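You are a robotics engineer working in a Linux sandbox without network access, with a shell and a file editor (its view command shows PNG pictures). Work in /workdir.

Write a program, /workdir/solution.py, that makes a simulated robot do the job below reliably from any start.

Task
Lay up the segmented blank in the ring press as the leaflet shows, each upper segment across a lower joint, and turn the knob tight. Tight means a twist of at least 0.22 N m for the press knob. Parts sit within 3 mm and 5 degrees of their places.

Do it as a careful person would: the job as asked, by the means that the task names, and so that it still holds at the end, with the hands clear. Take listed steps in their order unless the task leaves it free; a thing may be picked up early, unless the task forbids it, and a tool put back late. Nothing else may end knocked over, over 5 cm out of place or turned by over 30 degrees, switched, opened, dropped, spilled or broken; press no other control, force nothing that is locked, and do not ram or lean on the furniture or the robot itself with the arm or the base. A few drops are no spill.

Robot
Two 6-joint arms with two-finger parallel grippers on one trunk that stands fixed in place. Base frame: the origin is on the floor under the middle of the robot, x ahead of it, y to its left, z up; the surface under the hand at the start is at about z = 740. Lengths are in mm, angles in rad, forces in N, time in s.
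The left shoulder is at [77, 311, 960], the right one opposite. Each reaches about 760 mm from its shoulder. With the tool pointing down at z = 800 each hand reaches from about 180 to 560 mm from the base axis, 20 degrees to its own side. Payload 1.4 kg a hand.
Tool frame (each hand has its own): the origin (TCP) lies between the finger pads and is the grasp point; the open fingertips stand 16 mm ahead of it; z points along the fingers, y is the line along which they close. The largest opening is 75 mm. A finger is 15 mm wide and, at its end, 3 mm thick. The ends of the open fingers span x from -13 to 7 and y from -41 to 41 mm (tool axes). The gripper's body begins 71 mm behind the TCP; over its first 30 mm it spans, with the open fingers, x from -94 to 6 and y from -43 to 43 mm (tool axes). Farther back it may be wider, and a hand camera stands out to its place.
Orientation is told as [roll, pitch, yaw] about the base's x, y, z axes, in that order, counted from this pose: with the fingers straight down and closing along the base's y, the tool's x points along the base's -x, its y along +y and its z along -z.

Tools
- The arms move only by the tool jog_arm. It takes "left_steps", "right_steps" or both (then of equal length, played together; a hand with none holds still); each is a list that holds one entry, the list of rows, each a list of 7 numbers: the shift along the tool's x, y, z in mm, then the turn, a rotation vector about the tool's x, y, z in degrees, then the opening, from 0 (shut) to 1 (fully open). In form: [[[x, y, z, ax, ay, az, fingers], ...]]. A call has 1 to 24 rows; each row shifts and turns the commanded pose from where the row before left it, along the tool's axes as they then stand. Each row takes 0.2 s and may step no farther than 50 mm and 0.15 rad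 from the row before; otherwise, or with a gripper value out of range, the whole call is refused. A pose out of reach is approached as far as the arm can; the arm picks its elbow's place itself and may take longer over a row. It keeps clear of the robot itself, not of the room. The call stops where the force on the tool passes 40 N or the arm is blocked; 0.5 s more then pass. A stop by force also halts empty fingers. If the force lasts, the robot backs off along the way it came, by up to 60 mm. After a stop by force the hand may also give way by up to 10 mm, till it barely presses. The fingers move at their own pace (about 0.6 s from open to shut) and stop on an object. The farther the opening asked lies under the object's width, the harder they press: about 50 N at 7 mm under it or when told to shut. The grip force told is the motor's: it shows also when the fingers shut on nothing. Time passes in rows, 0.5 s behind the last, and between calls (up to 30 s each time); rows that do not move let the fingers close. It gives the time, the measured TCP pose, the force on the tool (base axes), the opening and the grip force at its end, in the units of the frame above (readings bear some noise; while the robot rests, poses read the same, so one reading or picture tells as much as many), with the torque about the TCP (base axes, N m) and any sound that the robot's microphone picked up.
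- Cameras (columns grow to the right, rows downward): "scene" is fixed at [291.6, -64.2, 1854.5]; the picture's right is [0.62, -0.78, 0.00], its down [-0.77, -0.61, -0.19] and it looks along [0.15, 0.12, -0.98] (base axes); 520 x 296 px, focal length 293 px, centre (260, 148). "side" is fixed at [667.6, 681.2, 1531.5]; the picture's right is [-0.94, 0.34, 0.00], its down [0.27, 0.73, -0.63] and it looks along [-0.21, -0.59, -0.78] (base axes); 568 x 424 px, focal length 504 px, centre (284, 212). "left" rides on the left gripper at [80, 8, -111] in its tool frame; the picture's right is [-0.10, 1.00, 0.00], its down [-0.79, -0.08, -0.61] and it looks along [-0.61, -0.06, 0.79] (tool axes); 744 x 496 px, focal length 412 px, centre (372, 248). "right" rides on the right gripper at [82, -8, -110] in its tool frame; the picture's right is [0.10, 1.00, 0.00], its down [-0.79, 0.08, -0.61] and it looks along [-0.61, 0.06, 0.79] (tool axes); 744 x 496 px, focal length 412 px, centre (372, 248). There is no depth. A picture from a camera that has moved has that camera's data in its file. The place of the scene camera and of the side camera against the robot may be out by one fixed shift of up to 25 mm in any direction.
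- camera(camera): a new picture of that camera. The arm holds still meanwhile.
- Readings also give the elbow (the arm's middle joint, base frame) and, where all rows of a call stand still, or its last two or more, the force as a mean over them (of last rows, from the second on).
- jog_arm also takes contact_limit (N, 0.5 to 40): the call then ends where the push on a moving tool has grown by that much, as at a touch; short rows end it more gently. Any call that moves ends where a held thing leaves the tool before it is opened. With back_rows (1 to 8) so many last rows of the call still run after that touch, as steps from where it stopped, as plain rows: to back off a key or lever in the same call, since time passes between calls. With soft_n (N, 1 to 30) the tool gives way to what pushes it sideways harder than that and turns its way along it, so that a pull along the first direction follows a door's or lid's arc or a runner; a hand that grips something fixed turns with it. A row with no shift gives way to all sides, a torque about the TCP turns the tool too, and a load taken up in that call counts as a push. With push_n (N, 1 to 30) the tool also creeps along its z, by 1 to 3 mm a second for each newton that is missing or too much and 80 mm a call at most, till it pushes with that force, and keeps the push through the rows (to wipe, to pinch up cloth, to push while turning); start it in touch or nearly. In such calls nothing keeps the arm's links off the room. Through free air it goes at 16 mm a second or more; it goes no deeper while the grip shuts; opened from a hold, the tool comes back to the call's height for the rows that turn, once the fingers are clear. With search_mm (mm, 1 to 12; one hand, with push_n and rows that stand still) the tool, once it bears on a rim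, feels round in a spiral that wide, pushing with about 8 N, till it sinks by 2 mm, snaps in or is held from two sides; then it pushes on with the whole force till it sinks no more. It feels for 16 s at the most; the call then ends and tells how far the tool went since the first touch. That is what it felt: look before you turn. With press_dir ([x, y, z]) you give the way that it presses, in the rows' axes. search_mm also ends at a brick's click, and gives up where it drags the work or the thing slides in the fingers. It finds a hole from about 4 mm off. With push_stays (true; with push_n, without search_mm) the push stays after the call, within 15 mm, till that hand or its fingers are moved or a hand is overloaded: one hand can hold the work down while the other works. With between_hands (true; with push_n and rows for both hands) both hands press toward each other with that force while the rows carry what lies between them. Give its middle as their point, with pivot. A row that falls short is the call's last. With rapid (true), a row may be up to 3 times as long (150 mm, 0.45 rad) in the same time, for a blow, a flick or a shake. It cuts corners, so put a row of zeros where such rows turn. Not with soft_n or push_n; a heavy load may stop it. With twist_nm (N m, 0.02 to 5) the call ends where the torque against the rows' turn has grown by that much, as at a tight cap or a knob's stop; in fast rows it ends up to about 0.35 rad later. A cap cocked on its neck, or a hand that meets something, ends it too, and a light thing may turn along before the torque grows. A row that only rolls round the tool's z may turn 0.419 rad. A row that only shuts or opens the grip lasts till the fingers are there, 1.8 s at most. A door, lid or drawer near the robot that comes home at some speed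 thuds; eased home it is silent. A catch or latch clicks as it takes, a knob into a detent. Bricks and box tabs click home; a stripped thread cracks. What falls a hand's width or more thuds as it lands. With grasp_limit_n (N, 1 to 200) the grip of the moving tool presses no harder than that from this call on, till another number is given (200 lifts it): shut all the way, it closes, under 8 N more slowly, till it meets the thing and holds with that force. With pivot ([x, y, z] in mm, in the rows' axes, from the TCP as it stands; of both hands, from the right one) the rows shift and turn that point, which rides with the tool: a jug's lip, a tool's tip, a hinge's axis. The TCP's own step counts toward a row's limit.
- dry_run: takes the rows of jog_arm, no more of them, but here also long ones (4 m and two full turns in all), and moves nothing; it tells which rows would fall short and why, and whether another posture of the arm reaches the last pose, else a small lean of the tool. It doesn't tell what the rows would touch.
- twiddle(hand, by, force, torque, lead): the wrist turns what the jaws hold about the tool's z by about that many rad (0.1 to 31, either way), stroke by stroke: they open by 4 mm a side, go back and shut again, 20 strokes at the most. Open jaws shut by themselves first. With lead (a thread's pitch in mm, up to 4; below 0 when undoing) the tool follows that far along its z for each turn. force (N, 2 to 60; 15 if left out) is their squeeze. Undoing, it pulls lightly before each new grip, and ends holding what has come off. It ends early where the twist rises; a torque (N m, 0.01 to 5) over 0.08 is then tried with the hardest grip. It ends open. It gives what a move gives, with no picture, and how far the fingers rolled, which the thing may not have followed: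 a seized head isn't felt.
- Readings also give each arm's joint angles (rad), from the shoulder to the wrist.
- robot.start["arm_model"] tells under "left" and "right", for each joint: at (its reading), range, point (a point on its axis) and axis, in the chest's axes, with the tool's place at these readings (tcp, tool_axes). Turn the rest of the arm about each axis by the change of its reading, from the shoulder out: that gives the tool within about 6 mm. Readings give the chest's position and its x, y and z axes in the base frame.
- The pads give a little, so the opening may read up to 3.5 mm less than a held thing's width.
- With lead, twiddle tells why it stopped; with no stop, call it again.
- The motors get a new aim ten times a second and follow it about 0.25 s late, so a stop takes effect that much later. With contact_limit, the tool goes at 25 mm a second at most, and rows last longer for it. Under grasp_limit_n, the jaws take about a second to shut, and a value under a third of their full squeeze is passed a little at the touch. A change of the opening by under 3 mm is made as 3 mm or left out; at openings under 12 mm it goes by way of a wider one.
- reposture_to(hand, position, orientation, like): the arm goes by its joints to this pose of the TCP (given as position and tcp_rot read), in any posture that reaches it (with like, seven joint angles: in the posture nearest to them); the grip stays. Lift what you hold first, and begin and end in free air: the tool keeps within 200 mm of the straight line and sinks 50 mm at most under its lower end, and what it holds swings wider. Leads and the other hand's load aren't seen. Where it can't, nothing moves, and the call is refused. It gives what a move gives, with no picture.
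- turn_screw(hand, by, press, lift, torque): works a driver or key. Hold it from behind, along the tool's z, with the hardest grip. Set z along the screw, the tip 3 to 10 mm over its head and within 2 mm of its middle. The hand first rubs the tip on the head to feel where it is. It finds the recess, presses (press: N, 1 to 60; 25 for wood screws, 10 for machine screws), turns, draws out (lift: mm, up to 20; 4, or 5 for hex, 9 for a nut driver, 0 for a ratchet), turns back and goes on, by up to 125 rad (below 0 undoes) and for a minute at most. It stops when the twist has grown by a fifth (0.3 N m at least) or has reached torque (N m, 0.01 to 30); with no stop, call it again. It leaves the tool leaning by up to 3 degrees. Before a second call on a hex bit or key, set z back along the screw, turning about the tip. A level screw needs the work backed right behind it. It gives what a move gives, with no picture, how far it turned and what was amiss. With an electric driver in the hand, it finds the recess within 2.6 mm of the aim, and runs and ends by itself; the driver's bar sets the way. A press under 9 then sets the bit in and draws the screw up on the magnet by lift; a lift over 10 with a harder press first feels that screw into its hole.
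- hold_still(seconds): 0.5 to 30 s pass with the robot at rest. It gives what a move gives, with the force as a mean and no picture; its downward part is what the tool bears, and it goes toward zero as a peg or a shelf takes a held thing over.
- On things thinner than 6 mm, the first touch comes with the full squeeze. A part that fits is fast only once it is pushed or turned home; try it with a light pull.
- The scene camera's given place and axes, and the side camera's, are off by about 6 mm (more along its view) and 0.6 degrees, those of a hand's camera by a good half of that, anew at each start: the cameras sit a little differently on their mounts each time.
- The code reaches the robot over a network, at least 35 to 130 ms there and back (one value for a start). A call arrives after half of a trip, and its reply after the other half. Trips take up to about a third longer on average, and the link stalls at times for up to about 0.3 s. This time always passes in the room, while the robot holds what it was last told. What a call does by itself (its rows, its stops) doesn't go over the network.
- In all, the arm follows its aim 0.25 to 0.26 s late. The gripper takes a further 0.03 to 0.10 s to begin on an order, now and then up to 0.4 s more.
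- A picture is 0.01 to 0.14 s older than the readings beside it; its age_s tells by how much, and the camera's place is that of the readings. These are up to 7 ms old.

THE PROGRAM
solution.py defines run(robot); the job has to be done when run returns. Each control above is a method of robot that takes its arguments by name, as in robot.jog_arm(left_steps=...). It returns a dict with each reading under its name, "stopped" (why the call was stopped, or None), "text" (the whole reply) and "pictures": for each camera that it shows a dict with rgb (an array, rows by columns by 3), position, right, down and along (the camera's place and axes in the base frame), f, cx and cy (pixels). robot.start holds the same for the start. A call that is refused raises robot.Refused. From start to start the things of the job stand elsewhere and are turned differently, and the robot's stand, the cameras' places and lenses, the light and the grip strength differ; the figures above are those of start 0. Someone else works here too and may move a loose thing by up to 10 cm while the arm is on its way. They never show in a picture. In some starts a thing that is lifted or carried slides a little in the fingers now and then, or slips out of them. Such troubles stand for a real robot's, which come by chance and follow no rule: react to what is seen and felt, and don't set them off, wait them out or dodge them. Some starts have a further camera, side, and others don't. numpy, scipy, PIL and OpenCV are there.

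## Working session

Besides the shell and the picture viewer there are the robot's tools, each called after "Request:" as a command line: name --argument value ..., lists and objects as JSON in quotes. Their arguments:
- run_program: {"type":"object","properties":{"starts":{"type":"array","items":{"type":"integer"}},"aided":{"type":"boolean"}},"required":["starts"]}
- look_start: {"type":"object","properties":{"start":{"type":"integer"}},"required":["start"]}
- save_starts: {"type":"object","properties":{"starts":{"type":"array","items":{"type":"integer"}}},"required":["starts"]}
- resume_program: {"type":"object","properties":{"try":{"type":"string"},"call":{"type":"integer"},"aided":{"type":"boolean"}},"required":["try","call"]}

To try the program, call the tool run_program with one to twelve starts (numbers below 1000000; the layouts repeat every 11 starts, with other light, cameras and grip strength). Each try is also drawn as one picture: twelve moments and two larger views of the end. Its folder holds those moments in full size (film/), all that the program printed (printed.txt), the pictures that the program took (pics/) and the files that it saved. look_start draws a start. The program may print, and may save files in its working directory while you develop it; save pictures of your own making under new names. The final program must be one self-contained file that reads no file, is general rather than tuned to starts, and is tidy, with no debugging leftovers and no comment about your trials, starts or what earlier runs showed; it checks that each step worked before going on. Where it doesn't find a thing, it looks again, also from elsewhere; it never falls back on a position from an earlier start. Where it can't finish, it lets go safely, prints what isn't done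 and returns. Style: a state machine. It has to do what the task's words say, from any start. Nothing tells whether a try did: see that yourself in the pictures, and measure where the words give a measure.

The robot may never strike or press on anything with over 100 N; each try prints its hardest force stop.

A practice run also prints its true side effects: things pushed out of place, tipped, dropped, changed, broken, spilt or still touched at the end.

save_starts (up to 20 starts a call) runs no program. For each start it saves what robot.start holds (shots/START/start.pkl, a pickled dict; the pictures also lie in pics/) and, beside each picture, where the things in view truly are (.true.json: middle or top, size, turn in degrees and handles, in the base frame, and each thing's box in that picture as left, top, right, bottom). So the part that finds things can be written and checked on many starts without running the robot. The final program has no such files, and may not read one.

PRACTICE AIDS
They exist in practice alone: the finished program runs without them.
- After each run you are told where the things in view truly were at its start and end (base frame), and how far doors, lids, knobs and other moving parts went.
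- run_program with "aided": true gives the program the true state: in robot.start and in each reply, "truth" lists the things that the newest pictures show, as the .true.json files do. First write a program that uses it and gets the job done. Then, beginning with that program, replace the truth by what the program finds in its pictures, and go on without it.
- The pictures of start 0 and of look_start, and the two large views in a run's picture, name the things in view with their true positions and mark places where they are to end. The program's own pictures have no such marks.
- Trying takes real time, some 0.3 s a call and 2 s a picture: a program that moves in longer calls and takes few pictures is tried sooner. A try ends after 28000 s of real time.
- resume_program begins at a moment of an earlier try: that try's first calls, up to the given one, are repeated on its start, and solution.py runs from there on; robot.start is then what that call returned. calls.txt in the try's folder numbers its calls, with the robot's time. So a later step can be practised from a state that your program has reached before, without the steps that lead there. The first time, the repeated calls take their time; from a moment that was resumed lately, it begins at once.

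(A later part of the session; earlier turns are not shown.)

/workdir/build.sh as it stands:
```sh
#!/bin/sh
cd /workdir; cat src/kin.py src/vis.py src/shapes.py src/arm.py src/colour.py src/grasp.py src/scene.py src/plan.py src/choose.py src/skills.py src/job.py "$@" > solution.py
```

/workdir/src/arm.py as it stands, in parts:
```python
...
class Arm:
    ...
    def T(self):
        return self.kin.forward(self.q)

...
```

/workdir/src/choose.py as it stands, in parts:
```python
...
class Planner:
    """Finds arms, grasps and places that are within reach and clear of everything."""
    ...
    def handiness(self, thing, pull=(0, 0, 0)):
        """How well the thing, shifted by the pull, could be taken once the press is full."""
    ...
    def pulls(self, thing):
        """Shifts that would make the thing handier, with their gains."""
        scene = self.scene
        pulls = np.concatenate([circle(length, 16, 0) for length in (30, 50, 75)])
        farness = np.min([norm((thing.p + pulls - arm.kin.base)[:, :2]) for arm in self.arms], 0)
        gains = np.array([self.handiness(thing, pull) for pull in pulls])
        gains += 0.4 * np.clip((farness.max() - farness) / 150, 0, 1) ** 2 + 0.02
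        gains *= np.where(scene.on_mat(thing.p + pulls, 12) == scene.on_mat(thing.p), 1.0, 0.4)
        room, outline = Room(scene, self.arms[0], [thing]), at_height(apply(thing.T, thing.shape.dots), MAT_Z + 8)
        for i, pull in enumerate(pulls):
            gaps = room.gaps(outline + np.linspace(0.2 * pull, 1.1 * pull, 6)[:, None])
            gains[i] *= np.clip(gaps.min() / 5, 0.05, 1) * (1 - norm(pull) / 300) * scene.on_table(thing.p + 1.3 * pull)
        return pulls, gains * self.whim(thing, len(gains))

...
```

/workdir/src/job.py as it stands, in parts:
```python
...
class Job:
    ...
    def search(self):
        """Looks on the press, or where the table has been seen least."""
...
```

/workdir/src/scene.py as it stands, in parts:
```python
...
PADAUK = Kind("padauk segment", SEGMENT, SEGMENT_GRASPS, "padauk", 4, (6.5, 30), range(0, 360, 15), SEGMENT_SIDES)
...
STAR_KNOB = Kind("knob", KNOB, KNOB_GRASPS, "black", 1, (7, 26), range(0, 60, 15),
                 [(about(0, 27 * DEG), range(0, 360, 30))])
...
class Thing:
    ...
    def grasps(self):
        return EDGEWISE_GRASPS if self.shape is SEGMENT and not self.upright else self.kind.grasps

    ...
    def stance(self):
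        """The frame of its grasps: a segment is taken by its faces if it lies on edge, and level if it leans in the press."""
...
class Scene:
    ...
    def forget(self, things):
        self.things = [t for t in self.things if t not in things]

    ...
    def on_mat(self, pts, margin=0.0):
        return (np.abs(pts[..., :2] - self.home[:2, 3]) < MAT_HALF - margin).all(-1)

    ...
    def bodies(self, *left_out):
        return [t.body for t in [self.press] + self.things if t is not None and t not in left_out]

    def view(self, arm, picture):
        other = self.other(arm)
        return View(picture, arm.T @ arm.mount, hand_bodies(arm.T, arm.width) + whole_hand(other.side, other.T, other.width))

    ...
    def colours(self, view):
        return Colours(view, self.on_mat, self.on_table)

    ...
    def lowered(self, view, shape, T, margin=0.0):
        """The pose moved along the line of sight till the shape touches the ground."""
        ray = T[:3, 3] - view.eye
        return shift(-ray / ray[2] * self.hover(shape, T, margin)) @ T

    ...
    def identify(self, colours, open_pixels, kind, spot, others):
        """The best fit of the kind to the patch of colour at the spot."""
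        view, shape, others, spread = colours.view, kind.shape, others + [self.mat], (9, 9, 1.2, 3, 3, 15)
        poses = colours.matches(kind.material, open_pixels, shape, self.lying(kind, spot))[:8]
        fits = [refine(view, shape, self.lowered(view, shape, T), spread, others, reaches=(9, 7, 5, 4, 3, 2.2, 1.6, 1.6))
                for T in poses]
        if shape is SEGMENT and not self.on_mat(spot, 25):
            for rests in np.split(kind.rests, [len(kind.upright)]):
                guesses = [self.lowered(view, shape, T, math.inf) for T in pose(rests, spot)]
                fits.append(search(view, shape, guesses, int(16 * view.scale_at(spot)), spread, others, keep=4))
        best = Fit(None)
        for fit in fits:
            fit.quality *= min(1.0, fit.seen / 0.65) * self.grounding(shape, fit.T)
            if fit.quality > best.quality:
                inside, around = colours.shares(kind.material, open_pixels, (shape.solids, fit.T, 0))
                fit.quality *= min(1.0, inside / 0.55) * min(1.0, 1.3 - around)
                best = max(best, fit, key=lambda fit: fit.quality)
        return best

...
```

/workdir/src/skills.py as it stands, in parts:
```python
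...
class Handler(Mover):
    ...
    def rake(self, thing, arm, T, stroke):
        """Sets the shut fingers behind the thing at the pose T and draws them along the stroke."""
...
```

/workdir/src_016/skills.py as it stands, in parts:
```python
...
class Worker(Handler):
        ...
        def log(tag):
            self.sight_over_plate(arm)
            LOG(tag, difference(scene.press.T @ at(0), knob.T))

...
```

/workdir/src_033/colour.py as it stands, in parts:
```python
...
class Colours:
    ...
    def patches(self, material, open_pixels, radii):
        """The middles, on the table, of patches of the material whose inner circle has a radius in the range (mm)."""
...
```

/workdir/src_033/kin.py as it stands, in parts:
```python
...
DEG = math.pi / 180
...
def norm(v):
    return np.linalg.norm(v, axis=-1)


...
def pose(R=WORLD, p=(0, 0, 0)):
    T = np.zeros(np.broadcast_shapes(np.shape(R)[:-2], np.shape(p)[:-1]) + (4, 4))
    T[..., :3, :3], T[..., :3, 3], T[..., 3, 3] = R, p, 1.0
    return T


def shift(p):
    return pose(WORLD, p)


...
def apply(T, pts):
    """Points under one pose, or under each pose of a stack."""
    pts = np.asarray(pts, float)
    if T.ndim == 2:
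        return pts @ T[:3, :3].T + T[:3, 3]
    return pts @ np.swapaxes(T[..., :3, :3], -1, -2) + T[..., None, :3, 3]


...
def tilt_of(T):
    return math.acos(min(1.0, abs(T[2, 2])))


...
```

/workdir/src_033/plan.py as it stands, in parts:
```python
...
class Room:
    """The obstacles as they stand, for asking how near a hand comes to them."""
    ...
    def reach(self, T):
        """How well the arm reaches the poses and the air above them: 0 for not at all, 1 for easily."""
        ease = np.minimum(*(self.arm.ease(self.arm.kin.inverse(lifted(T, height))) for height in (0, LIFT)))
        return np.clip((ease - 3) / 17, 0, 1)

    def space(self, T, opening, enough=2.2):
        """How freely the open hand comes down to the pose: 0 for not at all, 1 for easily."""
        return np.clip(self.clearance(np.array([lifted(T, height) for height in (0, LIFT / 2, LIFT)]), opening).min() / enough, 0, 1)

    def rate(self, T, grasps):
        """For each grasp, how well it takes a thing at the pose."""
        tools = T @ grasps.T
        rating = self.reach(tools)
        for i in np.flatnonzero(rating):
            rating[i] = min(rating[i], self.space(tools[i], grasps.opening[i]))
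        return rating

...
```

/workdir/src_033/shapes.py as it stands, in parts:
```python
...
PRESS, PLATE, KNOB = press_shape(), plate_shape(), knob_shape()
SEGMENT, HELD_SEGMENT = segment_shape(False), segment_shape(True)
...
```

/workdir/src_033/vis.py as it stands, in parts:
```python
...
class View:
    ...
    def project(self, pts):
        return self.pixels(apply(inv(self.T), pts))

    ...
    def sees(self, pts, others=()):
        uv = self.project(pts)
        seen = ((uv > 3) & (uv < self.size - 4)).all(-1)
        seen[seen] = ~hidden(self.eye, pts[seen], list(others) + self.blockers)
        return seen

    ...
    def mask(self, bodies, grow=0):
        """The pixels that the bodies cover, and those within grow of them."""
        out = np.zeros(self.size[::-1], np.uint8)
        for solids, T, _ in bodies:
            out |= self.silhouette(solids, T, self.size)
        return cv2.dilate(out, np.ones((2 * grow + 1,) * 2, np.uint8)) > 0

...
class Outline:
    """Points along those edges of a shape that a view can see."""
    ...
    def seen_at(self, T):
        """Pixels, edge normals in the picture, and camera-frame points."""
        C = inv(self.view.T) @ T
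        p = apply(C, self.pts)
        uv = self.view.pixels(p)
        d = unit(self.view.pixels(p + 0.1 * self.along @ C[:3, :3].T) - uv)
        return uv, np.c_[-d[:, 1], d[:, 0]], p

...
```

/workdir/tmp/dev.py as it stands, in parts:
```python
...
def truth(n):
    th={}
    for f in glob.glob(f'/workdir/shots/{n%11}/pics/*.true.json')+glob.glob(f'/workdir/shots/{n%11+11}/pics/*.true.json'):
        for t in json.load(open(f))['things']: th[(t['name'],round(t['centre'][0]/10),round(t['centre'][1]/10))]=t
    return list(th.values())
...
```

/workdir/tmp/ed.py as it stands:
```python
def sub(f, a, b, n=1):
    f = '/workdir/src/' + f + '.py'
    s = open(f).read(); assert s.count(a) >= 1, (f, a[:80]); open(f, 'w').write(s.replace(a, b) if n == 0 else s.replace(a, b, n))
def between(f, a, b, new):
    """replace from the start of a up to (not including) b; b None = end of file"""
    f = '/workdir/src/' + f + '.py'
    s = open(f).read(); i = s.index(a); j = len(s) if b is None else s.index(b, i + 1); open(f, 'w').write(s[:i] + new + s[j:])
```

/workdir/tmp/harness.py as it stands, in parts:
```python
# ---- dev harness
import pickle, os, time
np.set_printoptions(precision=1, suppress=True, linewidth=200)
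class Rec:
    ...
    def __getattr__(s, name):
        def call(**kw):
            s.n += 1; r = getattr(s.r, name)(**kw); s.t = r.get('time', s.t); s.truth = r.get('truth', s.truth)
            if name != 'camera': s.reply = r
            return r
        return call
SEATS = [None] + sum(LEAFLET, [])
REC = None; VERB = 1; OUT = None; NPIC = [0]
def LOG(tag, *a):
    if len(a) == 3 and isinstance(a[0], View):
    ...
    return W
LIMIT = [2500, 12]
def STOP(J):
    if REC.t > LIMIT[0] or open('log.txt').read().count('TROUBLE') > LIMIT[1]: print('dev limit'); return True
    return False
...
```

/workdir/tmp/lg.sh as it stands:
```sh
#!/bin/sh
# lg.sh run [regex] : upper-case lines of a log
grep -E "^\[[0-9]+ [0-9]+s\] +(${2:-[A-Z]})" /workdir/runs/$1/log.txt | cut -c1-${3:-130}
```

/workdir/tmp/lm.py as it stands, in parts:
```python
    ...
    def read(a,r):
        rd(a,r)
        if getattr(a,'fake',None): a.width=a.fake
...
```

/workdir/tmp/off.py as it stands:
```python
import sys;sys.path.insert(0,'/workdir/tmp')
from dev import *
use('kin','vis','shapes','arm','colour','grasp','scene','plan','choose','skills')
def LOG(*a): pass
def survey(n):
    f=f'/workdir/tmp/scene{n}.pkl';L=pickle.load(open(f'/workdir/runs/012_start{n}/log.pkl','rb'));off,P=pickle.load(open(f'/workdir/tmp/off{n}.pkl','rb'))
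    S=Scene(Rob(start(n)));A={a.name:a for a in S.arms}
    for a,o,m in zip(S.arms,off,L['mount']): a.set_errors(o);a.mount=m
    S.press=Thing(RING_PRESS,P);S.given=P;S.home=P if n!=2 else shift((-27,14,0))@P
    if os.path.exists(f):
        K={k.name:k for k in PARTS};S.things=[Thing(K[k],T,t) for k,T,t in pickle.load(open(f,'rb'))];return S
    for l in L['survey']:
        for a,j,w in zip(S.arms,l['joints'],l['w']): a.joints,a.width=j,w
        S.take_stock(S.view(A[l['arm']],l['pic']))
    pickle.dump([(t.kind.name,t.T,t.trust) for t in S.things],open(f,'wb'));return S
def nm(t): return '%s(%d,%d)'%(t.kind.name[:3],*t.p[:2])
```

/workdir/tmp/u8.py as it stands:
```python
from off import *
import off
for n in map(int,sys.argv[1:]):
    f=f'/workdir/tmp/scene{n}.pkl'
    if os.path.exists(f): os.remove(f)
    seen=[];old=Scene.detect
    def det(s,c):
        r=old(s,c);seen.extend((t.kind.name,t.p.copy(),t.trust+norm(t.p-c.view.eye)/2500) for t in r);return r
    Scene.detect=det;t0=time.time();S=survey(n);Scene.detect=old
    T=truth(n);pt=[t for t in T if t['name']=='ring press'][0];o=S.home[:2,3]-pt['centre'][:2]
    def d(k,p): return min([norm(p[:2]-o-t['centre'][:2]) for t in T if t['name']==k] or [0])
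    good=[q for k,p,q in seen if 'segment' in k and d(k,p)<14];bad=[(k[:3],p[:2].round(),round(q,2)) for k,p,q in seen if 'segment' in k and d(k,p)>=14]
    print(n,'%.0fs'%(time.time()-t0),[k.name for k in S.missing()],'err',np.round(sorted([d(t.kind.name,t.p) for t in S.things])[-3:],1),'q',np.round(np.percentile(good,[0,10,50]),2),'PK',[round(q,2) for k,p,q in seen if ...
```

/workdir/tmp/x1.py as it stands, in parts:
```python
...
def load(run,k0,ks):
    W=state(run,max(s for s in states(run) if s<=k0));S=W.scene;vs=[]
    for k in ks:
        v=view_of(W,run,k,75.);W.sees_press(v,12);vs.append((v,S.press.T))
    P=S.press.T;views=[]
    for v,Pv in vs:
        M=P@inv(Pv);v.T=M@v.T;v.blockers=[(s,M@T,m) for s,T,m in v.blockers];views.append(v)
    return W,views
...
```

```bash
cd /workdir/tmp && cat > w4.py <<'EOF'
from off import *
ims=[]
for n,kind,p in ((6,STAR_KNOB,(683,324,750)),(10,PADAUK,(598,-103,760))):
    p=np.array(p,float);S=survey(n);L=pickle.load(open(f'/workdir/runs/012_start{n}/log.pkl','rb'));A={a.name:a for a in S.arms}
    S.forget([t for t in S.things if t.kind is kind and norm(t.p-p)<30])
    print([ (t['name'],np.round(t['centre']).tolist()) for t in truth(n) if norm(np.array(t['centre'][:2])-p[:2])<40], S.home[:2,3])
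    for l in L['survey']:
        for a,j,w in zip(S.arms,l['joints'],l['w']): a.joints,a.width=j,w
        v=S.view(A[l['arm']],l['pic'])
        if not v.sees(p[None])[0]: continue
        C=S.colours(v);op=C.free&~v.mask(S.bodies(),4)
        sp=[s for s in C.patches(kind.material,op,kind.radii) if norm((s-p)[:2])<35]
        im=v.smooth.astype(np.uint8).copy();u=v.project(p).astype(int)
        r=[]
        for s in sp:
            fit=S.identify(C,op,kind,s,S.bodies());r.append((fit.quality,fit.seen,None if fit.T is None else fit.T[:3,3].round()))
            if fit.T is not None:
                for q in Outline(v,kind.shape,fit.T,[],4.).seen_at(fit.T)[0].round().astype(int):
                    if 0<=q[1]<496 and 0<=q[0]<744: im[q[1],q[0]]=(0,255,0)
        print(n,round(norm(v.eye-p)),r)
        im=cv2.copyMakeBorder(im,60,60,60,60,0)[u[1]:u[1]+120,u[0]:u[0]+120];ims.append(cv2.resize(im[::-1,::-1,::-1],None,fx=2.5,fy=2.5,interpolation=cv2.INTER_CUBIC))
while len(ims)%4: ims.append(ims[0]*0)
cv2.imwrite('m.png',np.vstack([np.hstack(ims[i:i+4]) for i in range(0,len(ims),4)]))
EOF
python3 w4.py
```

```text
[] [574.76  51.22]
6 620 []
6 382 [(np.float64(0.38308672752002265), 1.0, array([681., 321., 753.]))]
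[('padauk segment', [595.0, -105.0, 760.0])] [573.52  49.32]
10 383 [(np.float64(0.7690996559761787), 1.0, array([ 591., -113.,  759.])), (np.float64(0.7715454224023014), 1.0, array([ 591., -113.,  759.]))]
10 313 [(np.float64(0.827557216782086), 1.0, array([ 598., -109.,  759.]))]
10 463 [(np.float64(0.8826623457675195), 1.0, array([598., -98., 759.]))]
```

View /workdir/tmp/m.png

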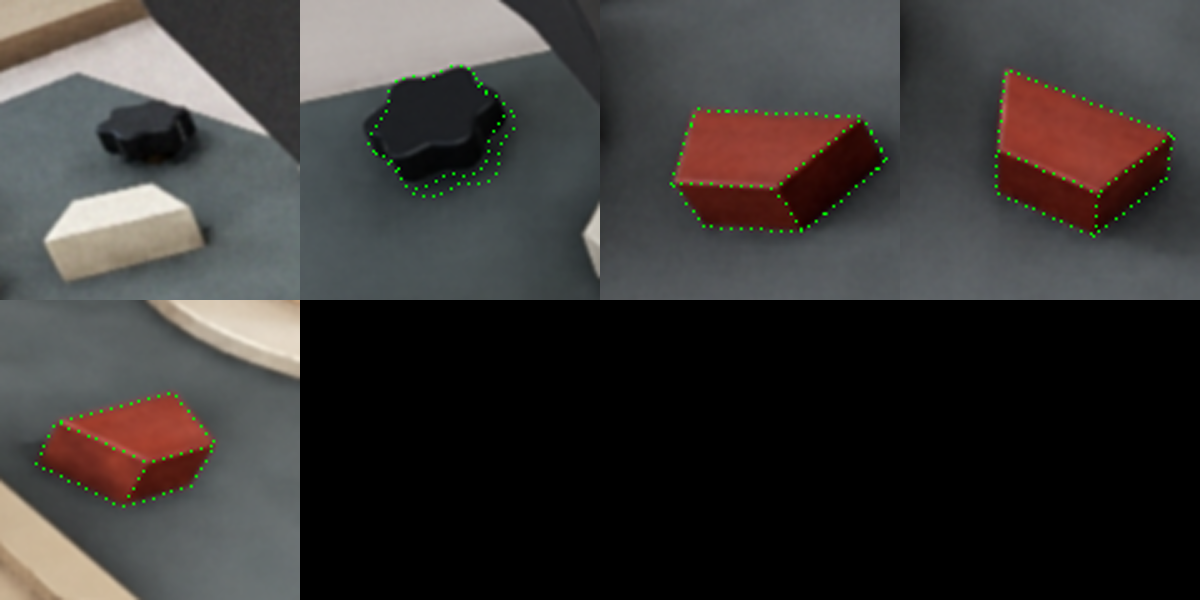

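```bash
cd /workdir/tmp && cat > p49.py <<'EOF'
from ed import *
sub('scene', '''        if shape is SEGMENT and not self.on_mat(spot, 25):
            for rests in np.split(kind.rests, [len(kind.upright)]):
                guesses = [self.lowered(view, shape, T, math.inf) for T in pose(rests, spot)]
''', '''        if shape is KNOB or shape is SEGMENT and not self.on_mat(spot, 25):
            for rests in np.split(kind.rests, [len(kind.upright)]):
                guesses = [self.lowered(view, shape, T, 0.0 if shape is KNOB else math.inf) for T in pose(rests, spot)]
''')
EOF
python3 p49.py && python3 w4.py && cat > w5.py <<'EOF'
from off import *
for n in range(11):
    S=survey(n);L=pickle.load(open(f'/workdir/runs/012_start{n}/log.pkl','rb'));A={a.name:a for a in S.arms};kind=STAR_KNOB
    p=[T[:3,3] for k,T,t in pickle.load(open(f'oldscenes/scene{n}.pkl','rb')) if k=='knob'][0];S.forget([t for t in S.things if t.kind is kind]);r=[]
    for l in L['survey']:
        for a,j,w in zip(S.arms,l['joints'],l['w']): a.joints,a.width=j,w
        v=S.view(A[l['arm']],l['pic'])
        C=S.colours(v);op=C.free&~v.mask(S.bodies(),4)
        for s in C.patches(kind.material,op,kind.radii)[:12]:
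            fit=S.identify(C,op,kind,s,S.bodies())
            if norm((s-p)[:2])<35: r.append('%d:%.2f/%d'%(norm(v.eye-p),fit.quality,tilt_of(fit.T)/DEG))
            elif fit.quality>.35: r.append('GHOST%.2f'%fit.quality)
    print(n,*r)
EOF
python3 w5.py
```

```text
[] [574.76  51.22]
6 620 []
6 382 [(np.float64(0.8616673670861821), 1.0, array([682., 324., 748.]))]
[('padauk segment', [595.0, -105.0, 760.0])] [573.52  49.32]
10 383 [(np.float64(0.7690996559761787), 1.0, array([ 591., -113.,  759.])), (np.float64(0.7715454224023014), 1.0, array([ 591., -113.,  759.]))]
10 313 [(np.float64(0.827557216782086), 1.0, array([ 598., -109.,  759.]))]
10 463 [(np.float64(0.8826623457675195), 1.0, array([598., -98., 759.]))]
0 397:0.86/0 553:0.79/0
1 314:0.73/1 326:0.70/1 482:0.64/1 461:0.82/0
2 385:0.82/0 374:0.70/1
3 316:0.84/2 453:0.79/2 508:0.72/3
4 392:0.79/0 349:0.79/0
5 333:0.75/0 336:0.77/0 480:0.71/0
6 382:0.86/0
7 294:0.81/1 440:0.88/0 426:0.89/1
8 294:0.69/34 436:0.50/31 436:0.51/31
9 544:0.72/1 324:0.81/0 349:0.77/1
10 GHOST0.38 409:0.77/0 381:0.78/0 560:0.70/0
```

```bash
cd /workdir/tmp && python3 u8.py 6 | cut -c1-60; cd .. && ./build.sh tmp/harness.py && python3 tmp/lm.py 8 && grep -E "TIGHT|RAKE|STAGED|TROUBLE|TIPPED" /tmp/mock/start8/log.txt | cut -c1-150 | head -30
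```

```text
6 16s [] err [ 10.4  14.2 119.9] q [0.55 0.63 0.83] PK [np.f
mock 8 t 1119 calls 514 pics 199 cpu 28
[43 59s] STAGED wal [344. -58. 751.]
[55 80s] RAKE pad [ 742. -101.  754.] 87 right [  0. -57.] 58
[63 98s] RAKE pad [ 742. -146.  754.] 87 right [-14.  34.] 58
[71 111s] RAKE pad [ 733. -123.  754.] 87 right [ 14. -34.] 52
[79 126s] RAKE pad [ 742. -146.  754.] 87 right [-22.  53.] 58
[87 139s] RAKE pad [ 725. -105.  754.] 87 right [-45.  45.] 58
[96 154s] RAKE pad [689. -69. 754.] 87 right [-36. -88.] 58
[105 174s] RAKE pad [ 657. -146.  754.] 87 right [-76. -31.] 45
[133 226s] TIPPED (array([-2.2,  1.6,  3.7]), 0)
[133 226s] STAGED pad [ 342. -225.  760.]
[149 250s] STAGED map [499. 108. 760.]
[170 287s] TIPPED (array([-1.6,  0.2, -5.2]), 0)
[170 287s] STAGED wal [474. 194. 760.]
[491 734s] STAGED pad [ 565. -225.  760.]
[531 783s] STAGED pad [ 344. -198.  751.]
[711 1113s] TIGHT 1961.81
```

```bash
cd /workdir/tmp && cat > w6.py <<'EOF'
from off import *
S=survey(8);t=[t for t in S.things if t.kind is PADAUK and t.p[0]>730][0];print(t.T.round(2),S.home[:2,3],[nm(u) for u in S.things if norm(u.p-t.p)<170])
print(apply(t.T,SEGMENT.corners).min(0),apply(t.T,SEGMENT.corners).max(0))
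P=Planner(S)
for dx in (0,-70):
    S.press.T=shift((dx,0,0))@S.home
    pulls,g=P.pulls(t);o=np.argsort(-g)[:8];print([(pulls[i][:2].round().tolist(),round(g[i],2)) for i in o])
    r=P.rake(t);print(r[0].name,r[1][:3,3].round(),r[2].round())
    for arm in S.arms:
        R=Room(S,arm);print(arm.name,R.rate(t.stance,t.grasps).max(),R.reach(t.stance@t.grasps.T).max(), norm((t.p-arm.kin.base)[:2]))
EOF
python3 w6.py; ./lg.sh 021_start30 "RAKE|NOW|DRAWN" 170 | head -30
```

```text
[[   0.03    0.05   -1.    742.32]
 [   1.     -0.01    0.03 -101.48]
 [  -0.01   -1.     -0.05  753.83]
 [   0.      0.      0.      1.  ]] [577.07 -44.35] ['pad(693,-212)', 'pad(742,-101)']
[ 730.43 -129.03  739.13] [754.47 -74.22 768.42]
[([-21.0, -21.0], np.float64(0.18)), ([-19.0, -46.0], np.float64(0.18)), ([-11.0, -28.0], np.float64(0.16)), ([-21.0, 21.0], np.float64(0.14)), ([-0.0, -50.0], np.float64(0.13)), ([-0.0, -75.0], np.float64(0.13)), ([-0.0, -30.0], np.float64(0.13)), ([-69.0, -29.0], np.float64(0.12))]
right [ 744. -137.  772.] [-14.  34.   0.]
left 0.0 0.0 784.582987890202
right 0.0 0.0 718.3231790526353
[([-21.0, -21.0], np.float64(0.18)), ([-19.0, -46.0], np.float64(0.18)), ([-11.0, -28.0], np.float64(0.16)), ([-21.0, 21.0], np.float64(0.14)), ([-0.0, -50.0], np.float64(0.13)), ([-0.0, -75.0], np.float64(0.13)), ([-0.0, -30.0], np.float64(0.13)), ([-69.0, -29.0], np.float64(0.12))]
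right [738. -67. 767.] [  0. -43.   0.]
left 0.0 0.0 784.582987890202
right 0.0 0.0 718.3231790526353
[92 182s] DRAWN [-4.6 -1.1  0.9  0.1 -0.1 -0.6]
[146 278s] RAKE pad [ 742. -110.  755.] 22 right [  0. -50.] 63
[157 305s] RAKE pla [ 724. -379.  749.] 0 right [-45. -45.] 58
[167 330s]   NOW 
[189 381s] RAKE pad [ 736. -112.  757.] 25 right [-12. -30.] 58
[199 405s] RAKE pad [ 742. -110.  757.] 25 right [-20. -48.] 58
[208 424s] RAKE pad [749. -98. 756.] 10 right [-29. -71.] 58
[632 1110s] RAKE pad [725. -94. 768.] 83 right [-31. -76.] 58
[962 1816s] RAKE pad [ 726. -107.  769.] 75 right [-71.  29.] 63
[1007 1922s] RAKE pad [ 730. -133.  760.] 13 right [-71.  29.] 63
```

```bash
cd /workdir/tmp && for s in 22 23 24 25 26 27 28 29 31 32; do echo "== $s"; ./lg.sh 021_start$s "RAKE|NOW" 120 | head -8 | sed 's/array//g'; done
```

```text
== 22
[91 196s] RAKE pad [699. -82. 760.] 0 right [-24. -58.] 58
[101 224s]   NOW (([-19. , -54.5,   7.8]), 84)
[132 292s] RAKE map [715.  41. 757.] 1 left [-76. -31.] 58
[144 320s]   NOW (([-45.5, -28.1,   2.3]), 0)
[144 320s] RAKE map [724. 125. 779.] 69 left [-14.  34.] 58
[159 367s] RAKE map [670.  13. 760.] 0 right [-40.  40.] 58
[169 395s]   NOW (([-15.1,  31.8,  -0.5]), 0)
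[169 395s] RAKE map [750. 134. 761.] 24 left [-29.  71.] 58
== 23
[95 206s] RAKE pad [705. -16. 760.] 1 right [-58.  58.] 58
[106 235s]   NOW (([-2.7, 31.9,  1.1]), 1)
[106 235s] RAKE map [703.  64. 760.] 1 left [-52.   0.] 58
[117 265s]   NOW (([-29. ,  -4.1,  -0.4]), 0)
[117 265s] RAKE pad [703.  16. 761.] 1 left [-31. -76.] 58
[127 292s]   NOW (([-13.9, -37.6,  -1.1]), 0)
[127 292s] RAKE map [674.  60. 760.] 0 right [-20.  48.] 58
[137 319s]   NOW (([-2.3, 35. , -0.2]), 0)
== 24
[97 194s] RAKE pad [705.  56. 760.] 0 left [-31.  76.] 58
[106 218s]   NOW (([-11. ,  57. ,   0.5]), 0)
== 25
[93 194s] RAKE pad [696.  46. 761.] 1 left [-58. -58.] 58
[104 222s]   NOW (([ -5. , -39.9,  -0.7]), 1)
[122 255s] RAKE pad [691.   6. 760.] 1 left [-31. -76.] 58
[135 287s]   NOW (([-24.3, -66.6,   0.5]), 3)
== 26
[116 212s] RAKE pad [694.  -3. 760.] 1 right [-22.  53.] 58
[127 244s]   NOW (([ 7.4, 18.5,  2.2]), 3)
[127 244s] RAKE pad [702.  16. 762.] 3 right [-20.  48.] 58
[137 276s]   NOW (([ 1.5, 16.1, -1.7]), 1)
[137 276s] RAKE pad [703.  32. 760.] 1 left [-81. -34.] 58
[149 309s]   NOW (([-47.6, -78.8,   0.6]), 0) (([-54.8, -35.8,  -0.5]), 0)
[149 309s] RAKE pad [656. -47. 761.] 0 right [-62. -62.] 45
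[159 343s]   NOW (([-33.8, -30. ,  -1.6]), 1)
== 27
[81 158s] RAKE pad [689.  20. 760.] 1 right [-31.  76.] 52
[91 186s]   NOW (([-19.1,  69.1,   0.4]), 0)
== 28
[111 223s] RAKE pad [706.  49. 760.] 0 left [-29.  71.] 58
[121 248s]   NOW (([12.7, 34.3,  0.4]), 0)
[121 248s] RAKE pla [ 736. -278.  751.] 7 right [-62. -62.] 63
[132 278s]   NOW 
[134 282s] RAKE pad [719.  83. 760.] 0 left [-76. -31.] 58
[144 310s]   NOW (([-56.5, -31.8,  -0.1]), 0)
== 29
[87 183s] RAKE map [702.  57. 759.] 1 left [-81. -34.] 58
[98 214s]   NOW (([-38.8, -34. ,   0.2]), 1)
[98 214s] RAKE pad [ 712. -147.  761.] 0 right [-71.  29.] 52
[108 244s]   NOW (([-51.1,  25.9,  -1. ]), 1)
== 31
[115 213s] RAKE map [716.  68. 760.] 1 left [-58. -24.] 58
[125 242s]   NOW (([-37.3,  -9.9,  -0.4]), 1)
[185 341s] RAKE map [678.  58. 759.] 1 left [ 0. 37.] 52
[195 367s]   NOW (([ 3.7, 21.2, -0.1]), 1)
== 32
[120 235s] RAKE pad [706.  10. 760.] 1 left [-31. -76.] 58
[131 262s]   NOW (([ -5.3, -20.1,  -0.3]), 1)
[148 294s] RAKE pad [701. -10. 760.] 1 left [-31. -76.] 58
[159 322s]   NOW (([-28.4, -58.1,  -0.4]), 2)
```

```bash
cd /workdir/tmp && cat > w6.py <<'EOF'
from off import *
S=survey(8);t=[t for t in S.things if t.kind is PADAUK and t.p[0]>730][0];P=Planner(S);S.press.T=shift((-70,0,0))@S.home;T0=t.T
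orig=P.pulls
for dy in (0,-45):
    t.T=shift((0,dy,0))@T0
    pulls,g=orig(t);o=np.argsort(-g)[:14];print('dy',dy)
    for i in o:
        gg=np.zeros(len(g));gg[i]=g[i];P.pulls=lambda th:(pulls,gg)
        import builtins
        r=P.rake(t)
        print(pulls[i][:2].round(),round(g[i],2),r and (r[1][:3,3].round(),round(tilt_of(r[1])/DEG),round(float(Room(S,r[0]).reach(r[1])),2),round(float(Room(S,r[0]).space(r[1],0.,4.)),2)))
EOF
python3 w6.py
```

```text
dy 0
[-21. -21.] 0.18 None
[-19. -46.] 0.18 (array([753., -68., 768.]), 58, 0.12, 0.13)
[-11. -28.] 0.16 (array([753., -68., 768.]), 58, 0.12, 0.13)
[-21.  21.] 0.14 (array([ 756., -121.,  770.]), 52, 0.12, 0.25)
[ -0. -50.] 0.13 (array([736., -71., 768.]), 58, 0.41, 1.0)
[ -0. -75.] 0.13 (array([736., -71., 768.]), 58, 0.41, 1.0)
[ -0. -30.] 0.13 (array([738., -67., 767.]), 63, 0.83, 0.79)
[-69. -29.] 0.12 None
[-75.   0.] 0.12 None
[-11.  28.] 0.11 (array([ 749., -133.,  770.]), 52, 0.51, 1.0)
[-19.  46.] 0.11 (array([ 749., -133.,  770.]), 52, 0.51, 1.0)
[-69.  29.] 0.1 None
[-46. -19.] 0.1 None
[-50.   0.] 0.1 None
dy -45
[-11. -28.] 0.15 (array([ 752., -110.,  767.]), 63, 0.52, 0.79)
[-21.  21.] 0.15 (array([ 755., -172.,  772.]), 58, 0.35, 0.99)
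[-75.   0.] 0.12 None
[ -0. -30.] 0.12 (array([ 736., -116.,  768.]), 58, 0.78, 1.0)
[ -0. -50.] 0.12 (array([ 733., -121.,  772.]), 58, 0.73, 0.85)
[-11.  28.] 0.12 (array([ 744., -181.,  772.]), 58, 0.72, 1.0)
[ -0. -75.] 0.11 (array([ 736., -116.,  770.]), 52, 0.44, 1.0)
[-19.  46.] 0.11 (array([ 744., -181.,  772.]), 58, 0.72, 1.0)
[-69.  29.] 0.1 (array([ 754., -162.,  772.]), 58, 0.3, 0.12)
[-50.   0.] 0.1 None
[ 0. 30.] 0.09 (array([ 731., -181.,  772.]), 58, 1.0, 1.0)
[-46.  19.] 0.08 (array([ 754., -162.,  772.]), 58, 0.3, 0.12)
[ 11. -28.] 0.08 (array([ 724., -118.,  768.]), 58, 1.0, 1.0)
[-28. -11.] 0.08 None
```

```bash
cd /workdir/tmp && cat > p50.py <<'EOF'
from ed import *
sub('choose', '''        farness = np.min([norm((thing.p + pulls - arm.kin.base)[:, :2]) for arm in self.arms], 0)
        gains = np.array([self.handiness(thing, pull) for pull in pulls])
        gains += 0.4 * np.clip((farness.max() - farness) / 150, 0, 1) ** 2 + 0.02
        gains *= np.where(scene.on_mat(thing.p + pulls, 12) == scene.on_mat(thing.p), 1.0, 0.4)
''', '''        now, then = (np.min([norm((p - arm.kin.base)[..., :2]) for arm in self.arms], 0) for p in (thing.p, thing.p + pulls))
        gains = np.array([self.handiness(thing, pull) for pull in pulls]) + 0.4 * np.clip((now - then) / 75, 0, 1) + 0.02
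        gains *= np.where(thing.upright & (scene.on_mat(thing.p + pulls, 12) != scene.on_mat(thing.p)), 0.4, 1.0)
''')
EOF
python3 p50.py; cd .. && ./build.sh tmp/harness.py && (python3 tmp/lm.py 8 0 1 2 3 4 > tmp/o1.txt & python3 tmp/lm.py 5 6 7 9 10 > tmp/o2.txt; wait); cat tmp/o1.txt tmp/o2.txt;  for n in 0 1 2 3 4 5 6 7 8 9 10; do echo $n $(grep -E "RAKE|TROUBLE" /tmp/mock/start$n/log.txt | cut -d' ' -f4- | tr -s ' ' | tr '\n' ';'); done
```

```text
mock 8 t 1067 calls 490 pics 191 cpu 23
mock 0 t 1009 calls 468 pics 187 cpu 26
mock 1 t 1010 calls 466 pics 185 cpu 22
mock 2 t 1010 calls 468 pics 187 cpu 24
mock 3 t 963 calls 450 pics 183 cpu 20
mock 4 t 966 calls 454 pics 183 cpu 20
mock 5 t 966 calls 456 pics 183 cpu 21
mock 6 t 1013 calls 466 pics 187 cpu 22
mock 7 t 992 calls 457 pics 181 cpu 23
mock 9 t 1009 calls 465 pics 187 cpu 23
mock 10 t 1066 calls 503 pics 199 cpu 22
0 pad [701. -88. 760.] 2 right [-62. -62.] 58;map [713. 44. 760.] 0 right [-22. 53.] 63;map [696. 85. 760.] 0 left [-76. -31.] 58;
1 pad [703. -10. 760.] 0 right [-62. 62.] 52;map [701. 70. 760.] 1 left [-29. 71.] 52;
2 pad [695. 44. 760.] 1 left [-54. -54.] 58;pad [649. -2. 760.] 1 right [ 0. -88.] 52;map [586. 553. 760.] 19 left [-71. -29.] 35;
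3 pad [698. 49. 760.] 0 left [-58. -58.] 58;
4 pad [695. -14. 760.] 1 right [-34. 81.] 52;
5 pad [690. 26. 760.] 1 right [-22. 53.] 58;
6 pla [ 732. -275. 748.] 8 right [-76. 31.] 58;pad [699. 41. 760.] 1 left [-29. 71.] 58;map [719. 245. 760.] 1 left [-14. -34.] 52;
7 pad [ 710. -150. 760.] 0 right [-71. 29.] 52;map [701. 56. 760.] 1 left [-81. -34.] 58;
8 pad [ 742. -101. 754.] 87 right [-24. -58.] 63;pad [ 723. -149. 754.] 87 right [-76. 31.] 58;pad [ 658. -122. 754.] 87 right [-76. -31.] 45;
9 map [717. 77. 760.] 1 left [-58. -24.] 58;
10 pad [705. 8. 760.] 2 left [-58. -58.] 58;
```

```bash
cd /workdir && ls runs/030_start28 | grep -v '^v[0-9]' | head -20; grep -ho -i '.\{30\}\(heard\|sound\|thud\|click\|crack\).\{0,60\}' runs/0{18,19,20,21,30}_start*/texts.txt runs/021_start2*/calls.txt 2>/dev/null | sort | uniq -c | sort -rn | head -5; cat tmp/e19.py | head -60
```

```text
calls.txt
film
film.png
log.txt
pics
printed.txt
solution.py
state678.pkl
state701.pkl
taps.txt


def run(robot):
    B = Bed(robot); W, S, J = B.W, B.S, B.J; state = J.choose
    def snaps(tag):
        for eye in S.arms:
            W.look_at(eye, S.press.p + 30 * UP, 260, steepest=50, opening=Arm.OPEN); B.P = None; B.snap(tag, eye)
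    while state != J.tighten: LOG('state', state.__name__); state = state()
    snaps('before')
    J.run(J.tighten)
    snaps('after')
    J.finish()
```

```bash
cd /workdir && python3 - <<'EOF'
s=open('tmp/harness.py').read()
s=s.replace("import pickle, os, time","import pickle, os, time, re")
s=s.replace("            if name != 'camera': s.reply = r\n","""            if name != 'camera': s.reply = r
            m = re.search(r'[^\\n]{0,40}(sound|hear|thud|click|crack|microphone)[^\\n]{0,60}', str(r.get('text', '')), re.I)
            if m: LOG('SOUND', m.group(0))
""")
s=s.replace("LIMIT = [2500, 12]","LIMIT = [1400, 14]").replace("REC.t > LIMIT[0]","REC.n > LIMIT[0]")
open('tmp/harness.py','w').write(s)
EOF
./build.sh tmp/harness.py && python3 tmp/lm.py 2
```

```text
mock 2 t 1010 calls 468 pics 187 cpu 21
```

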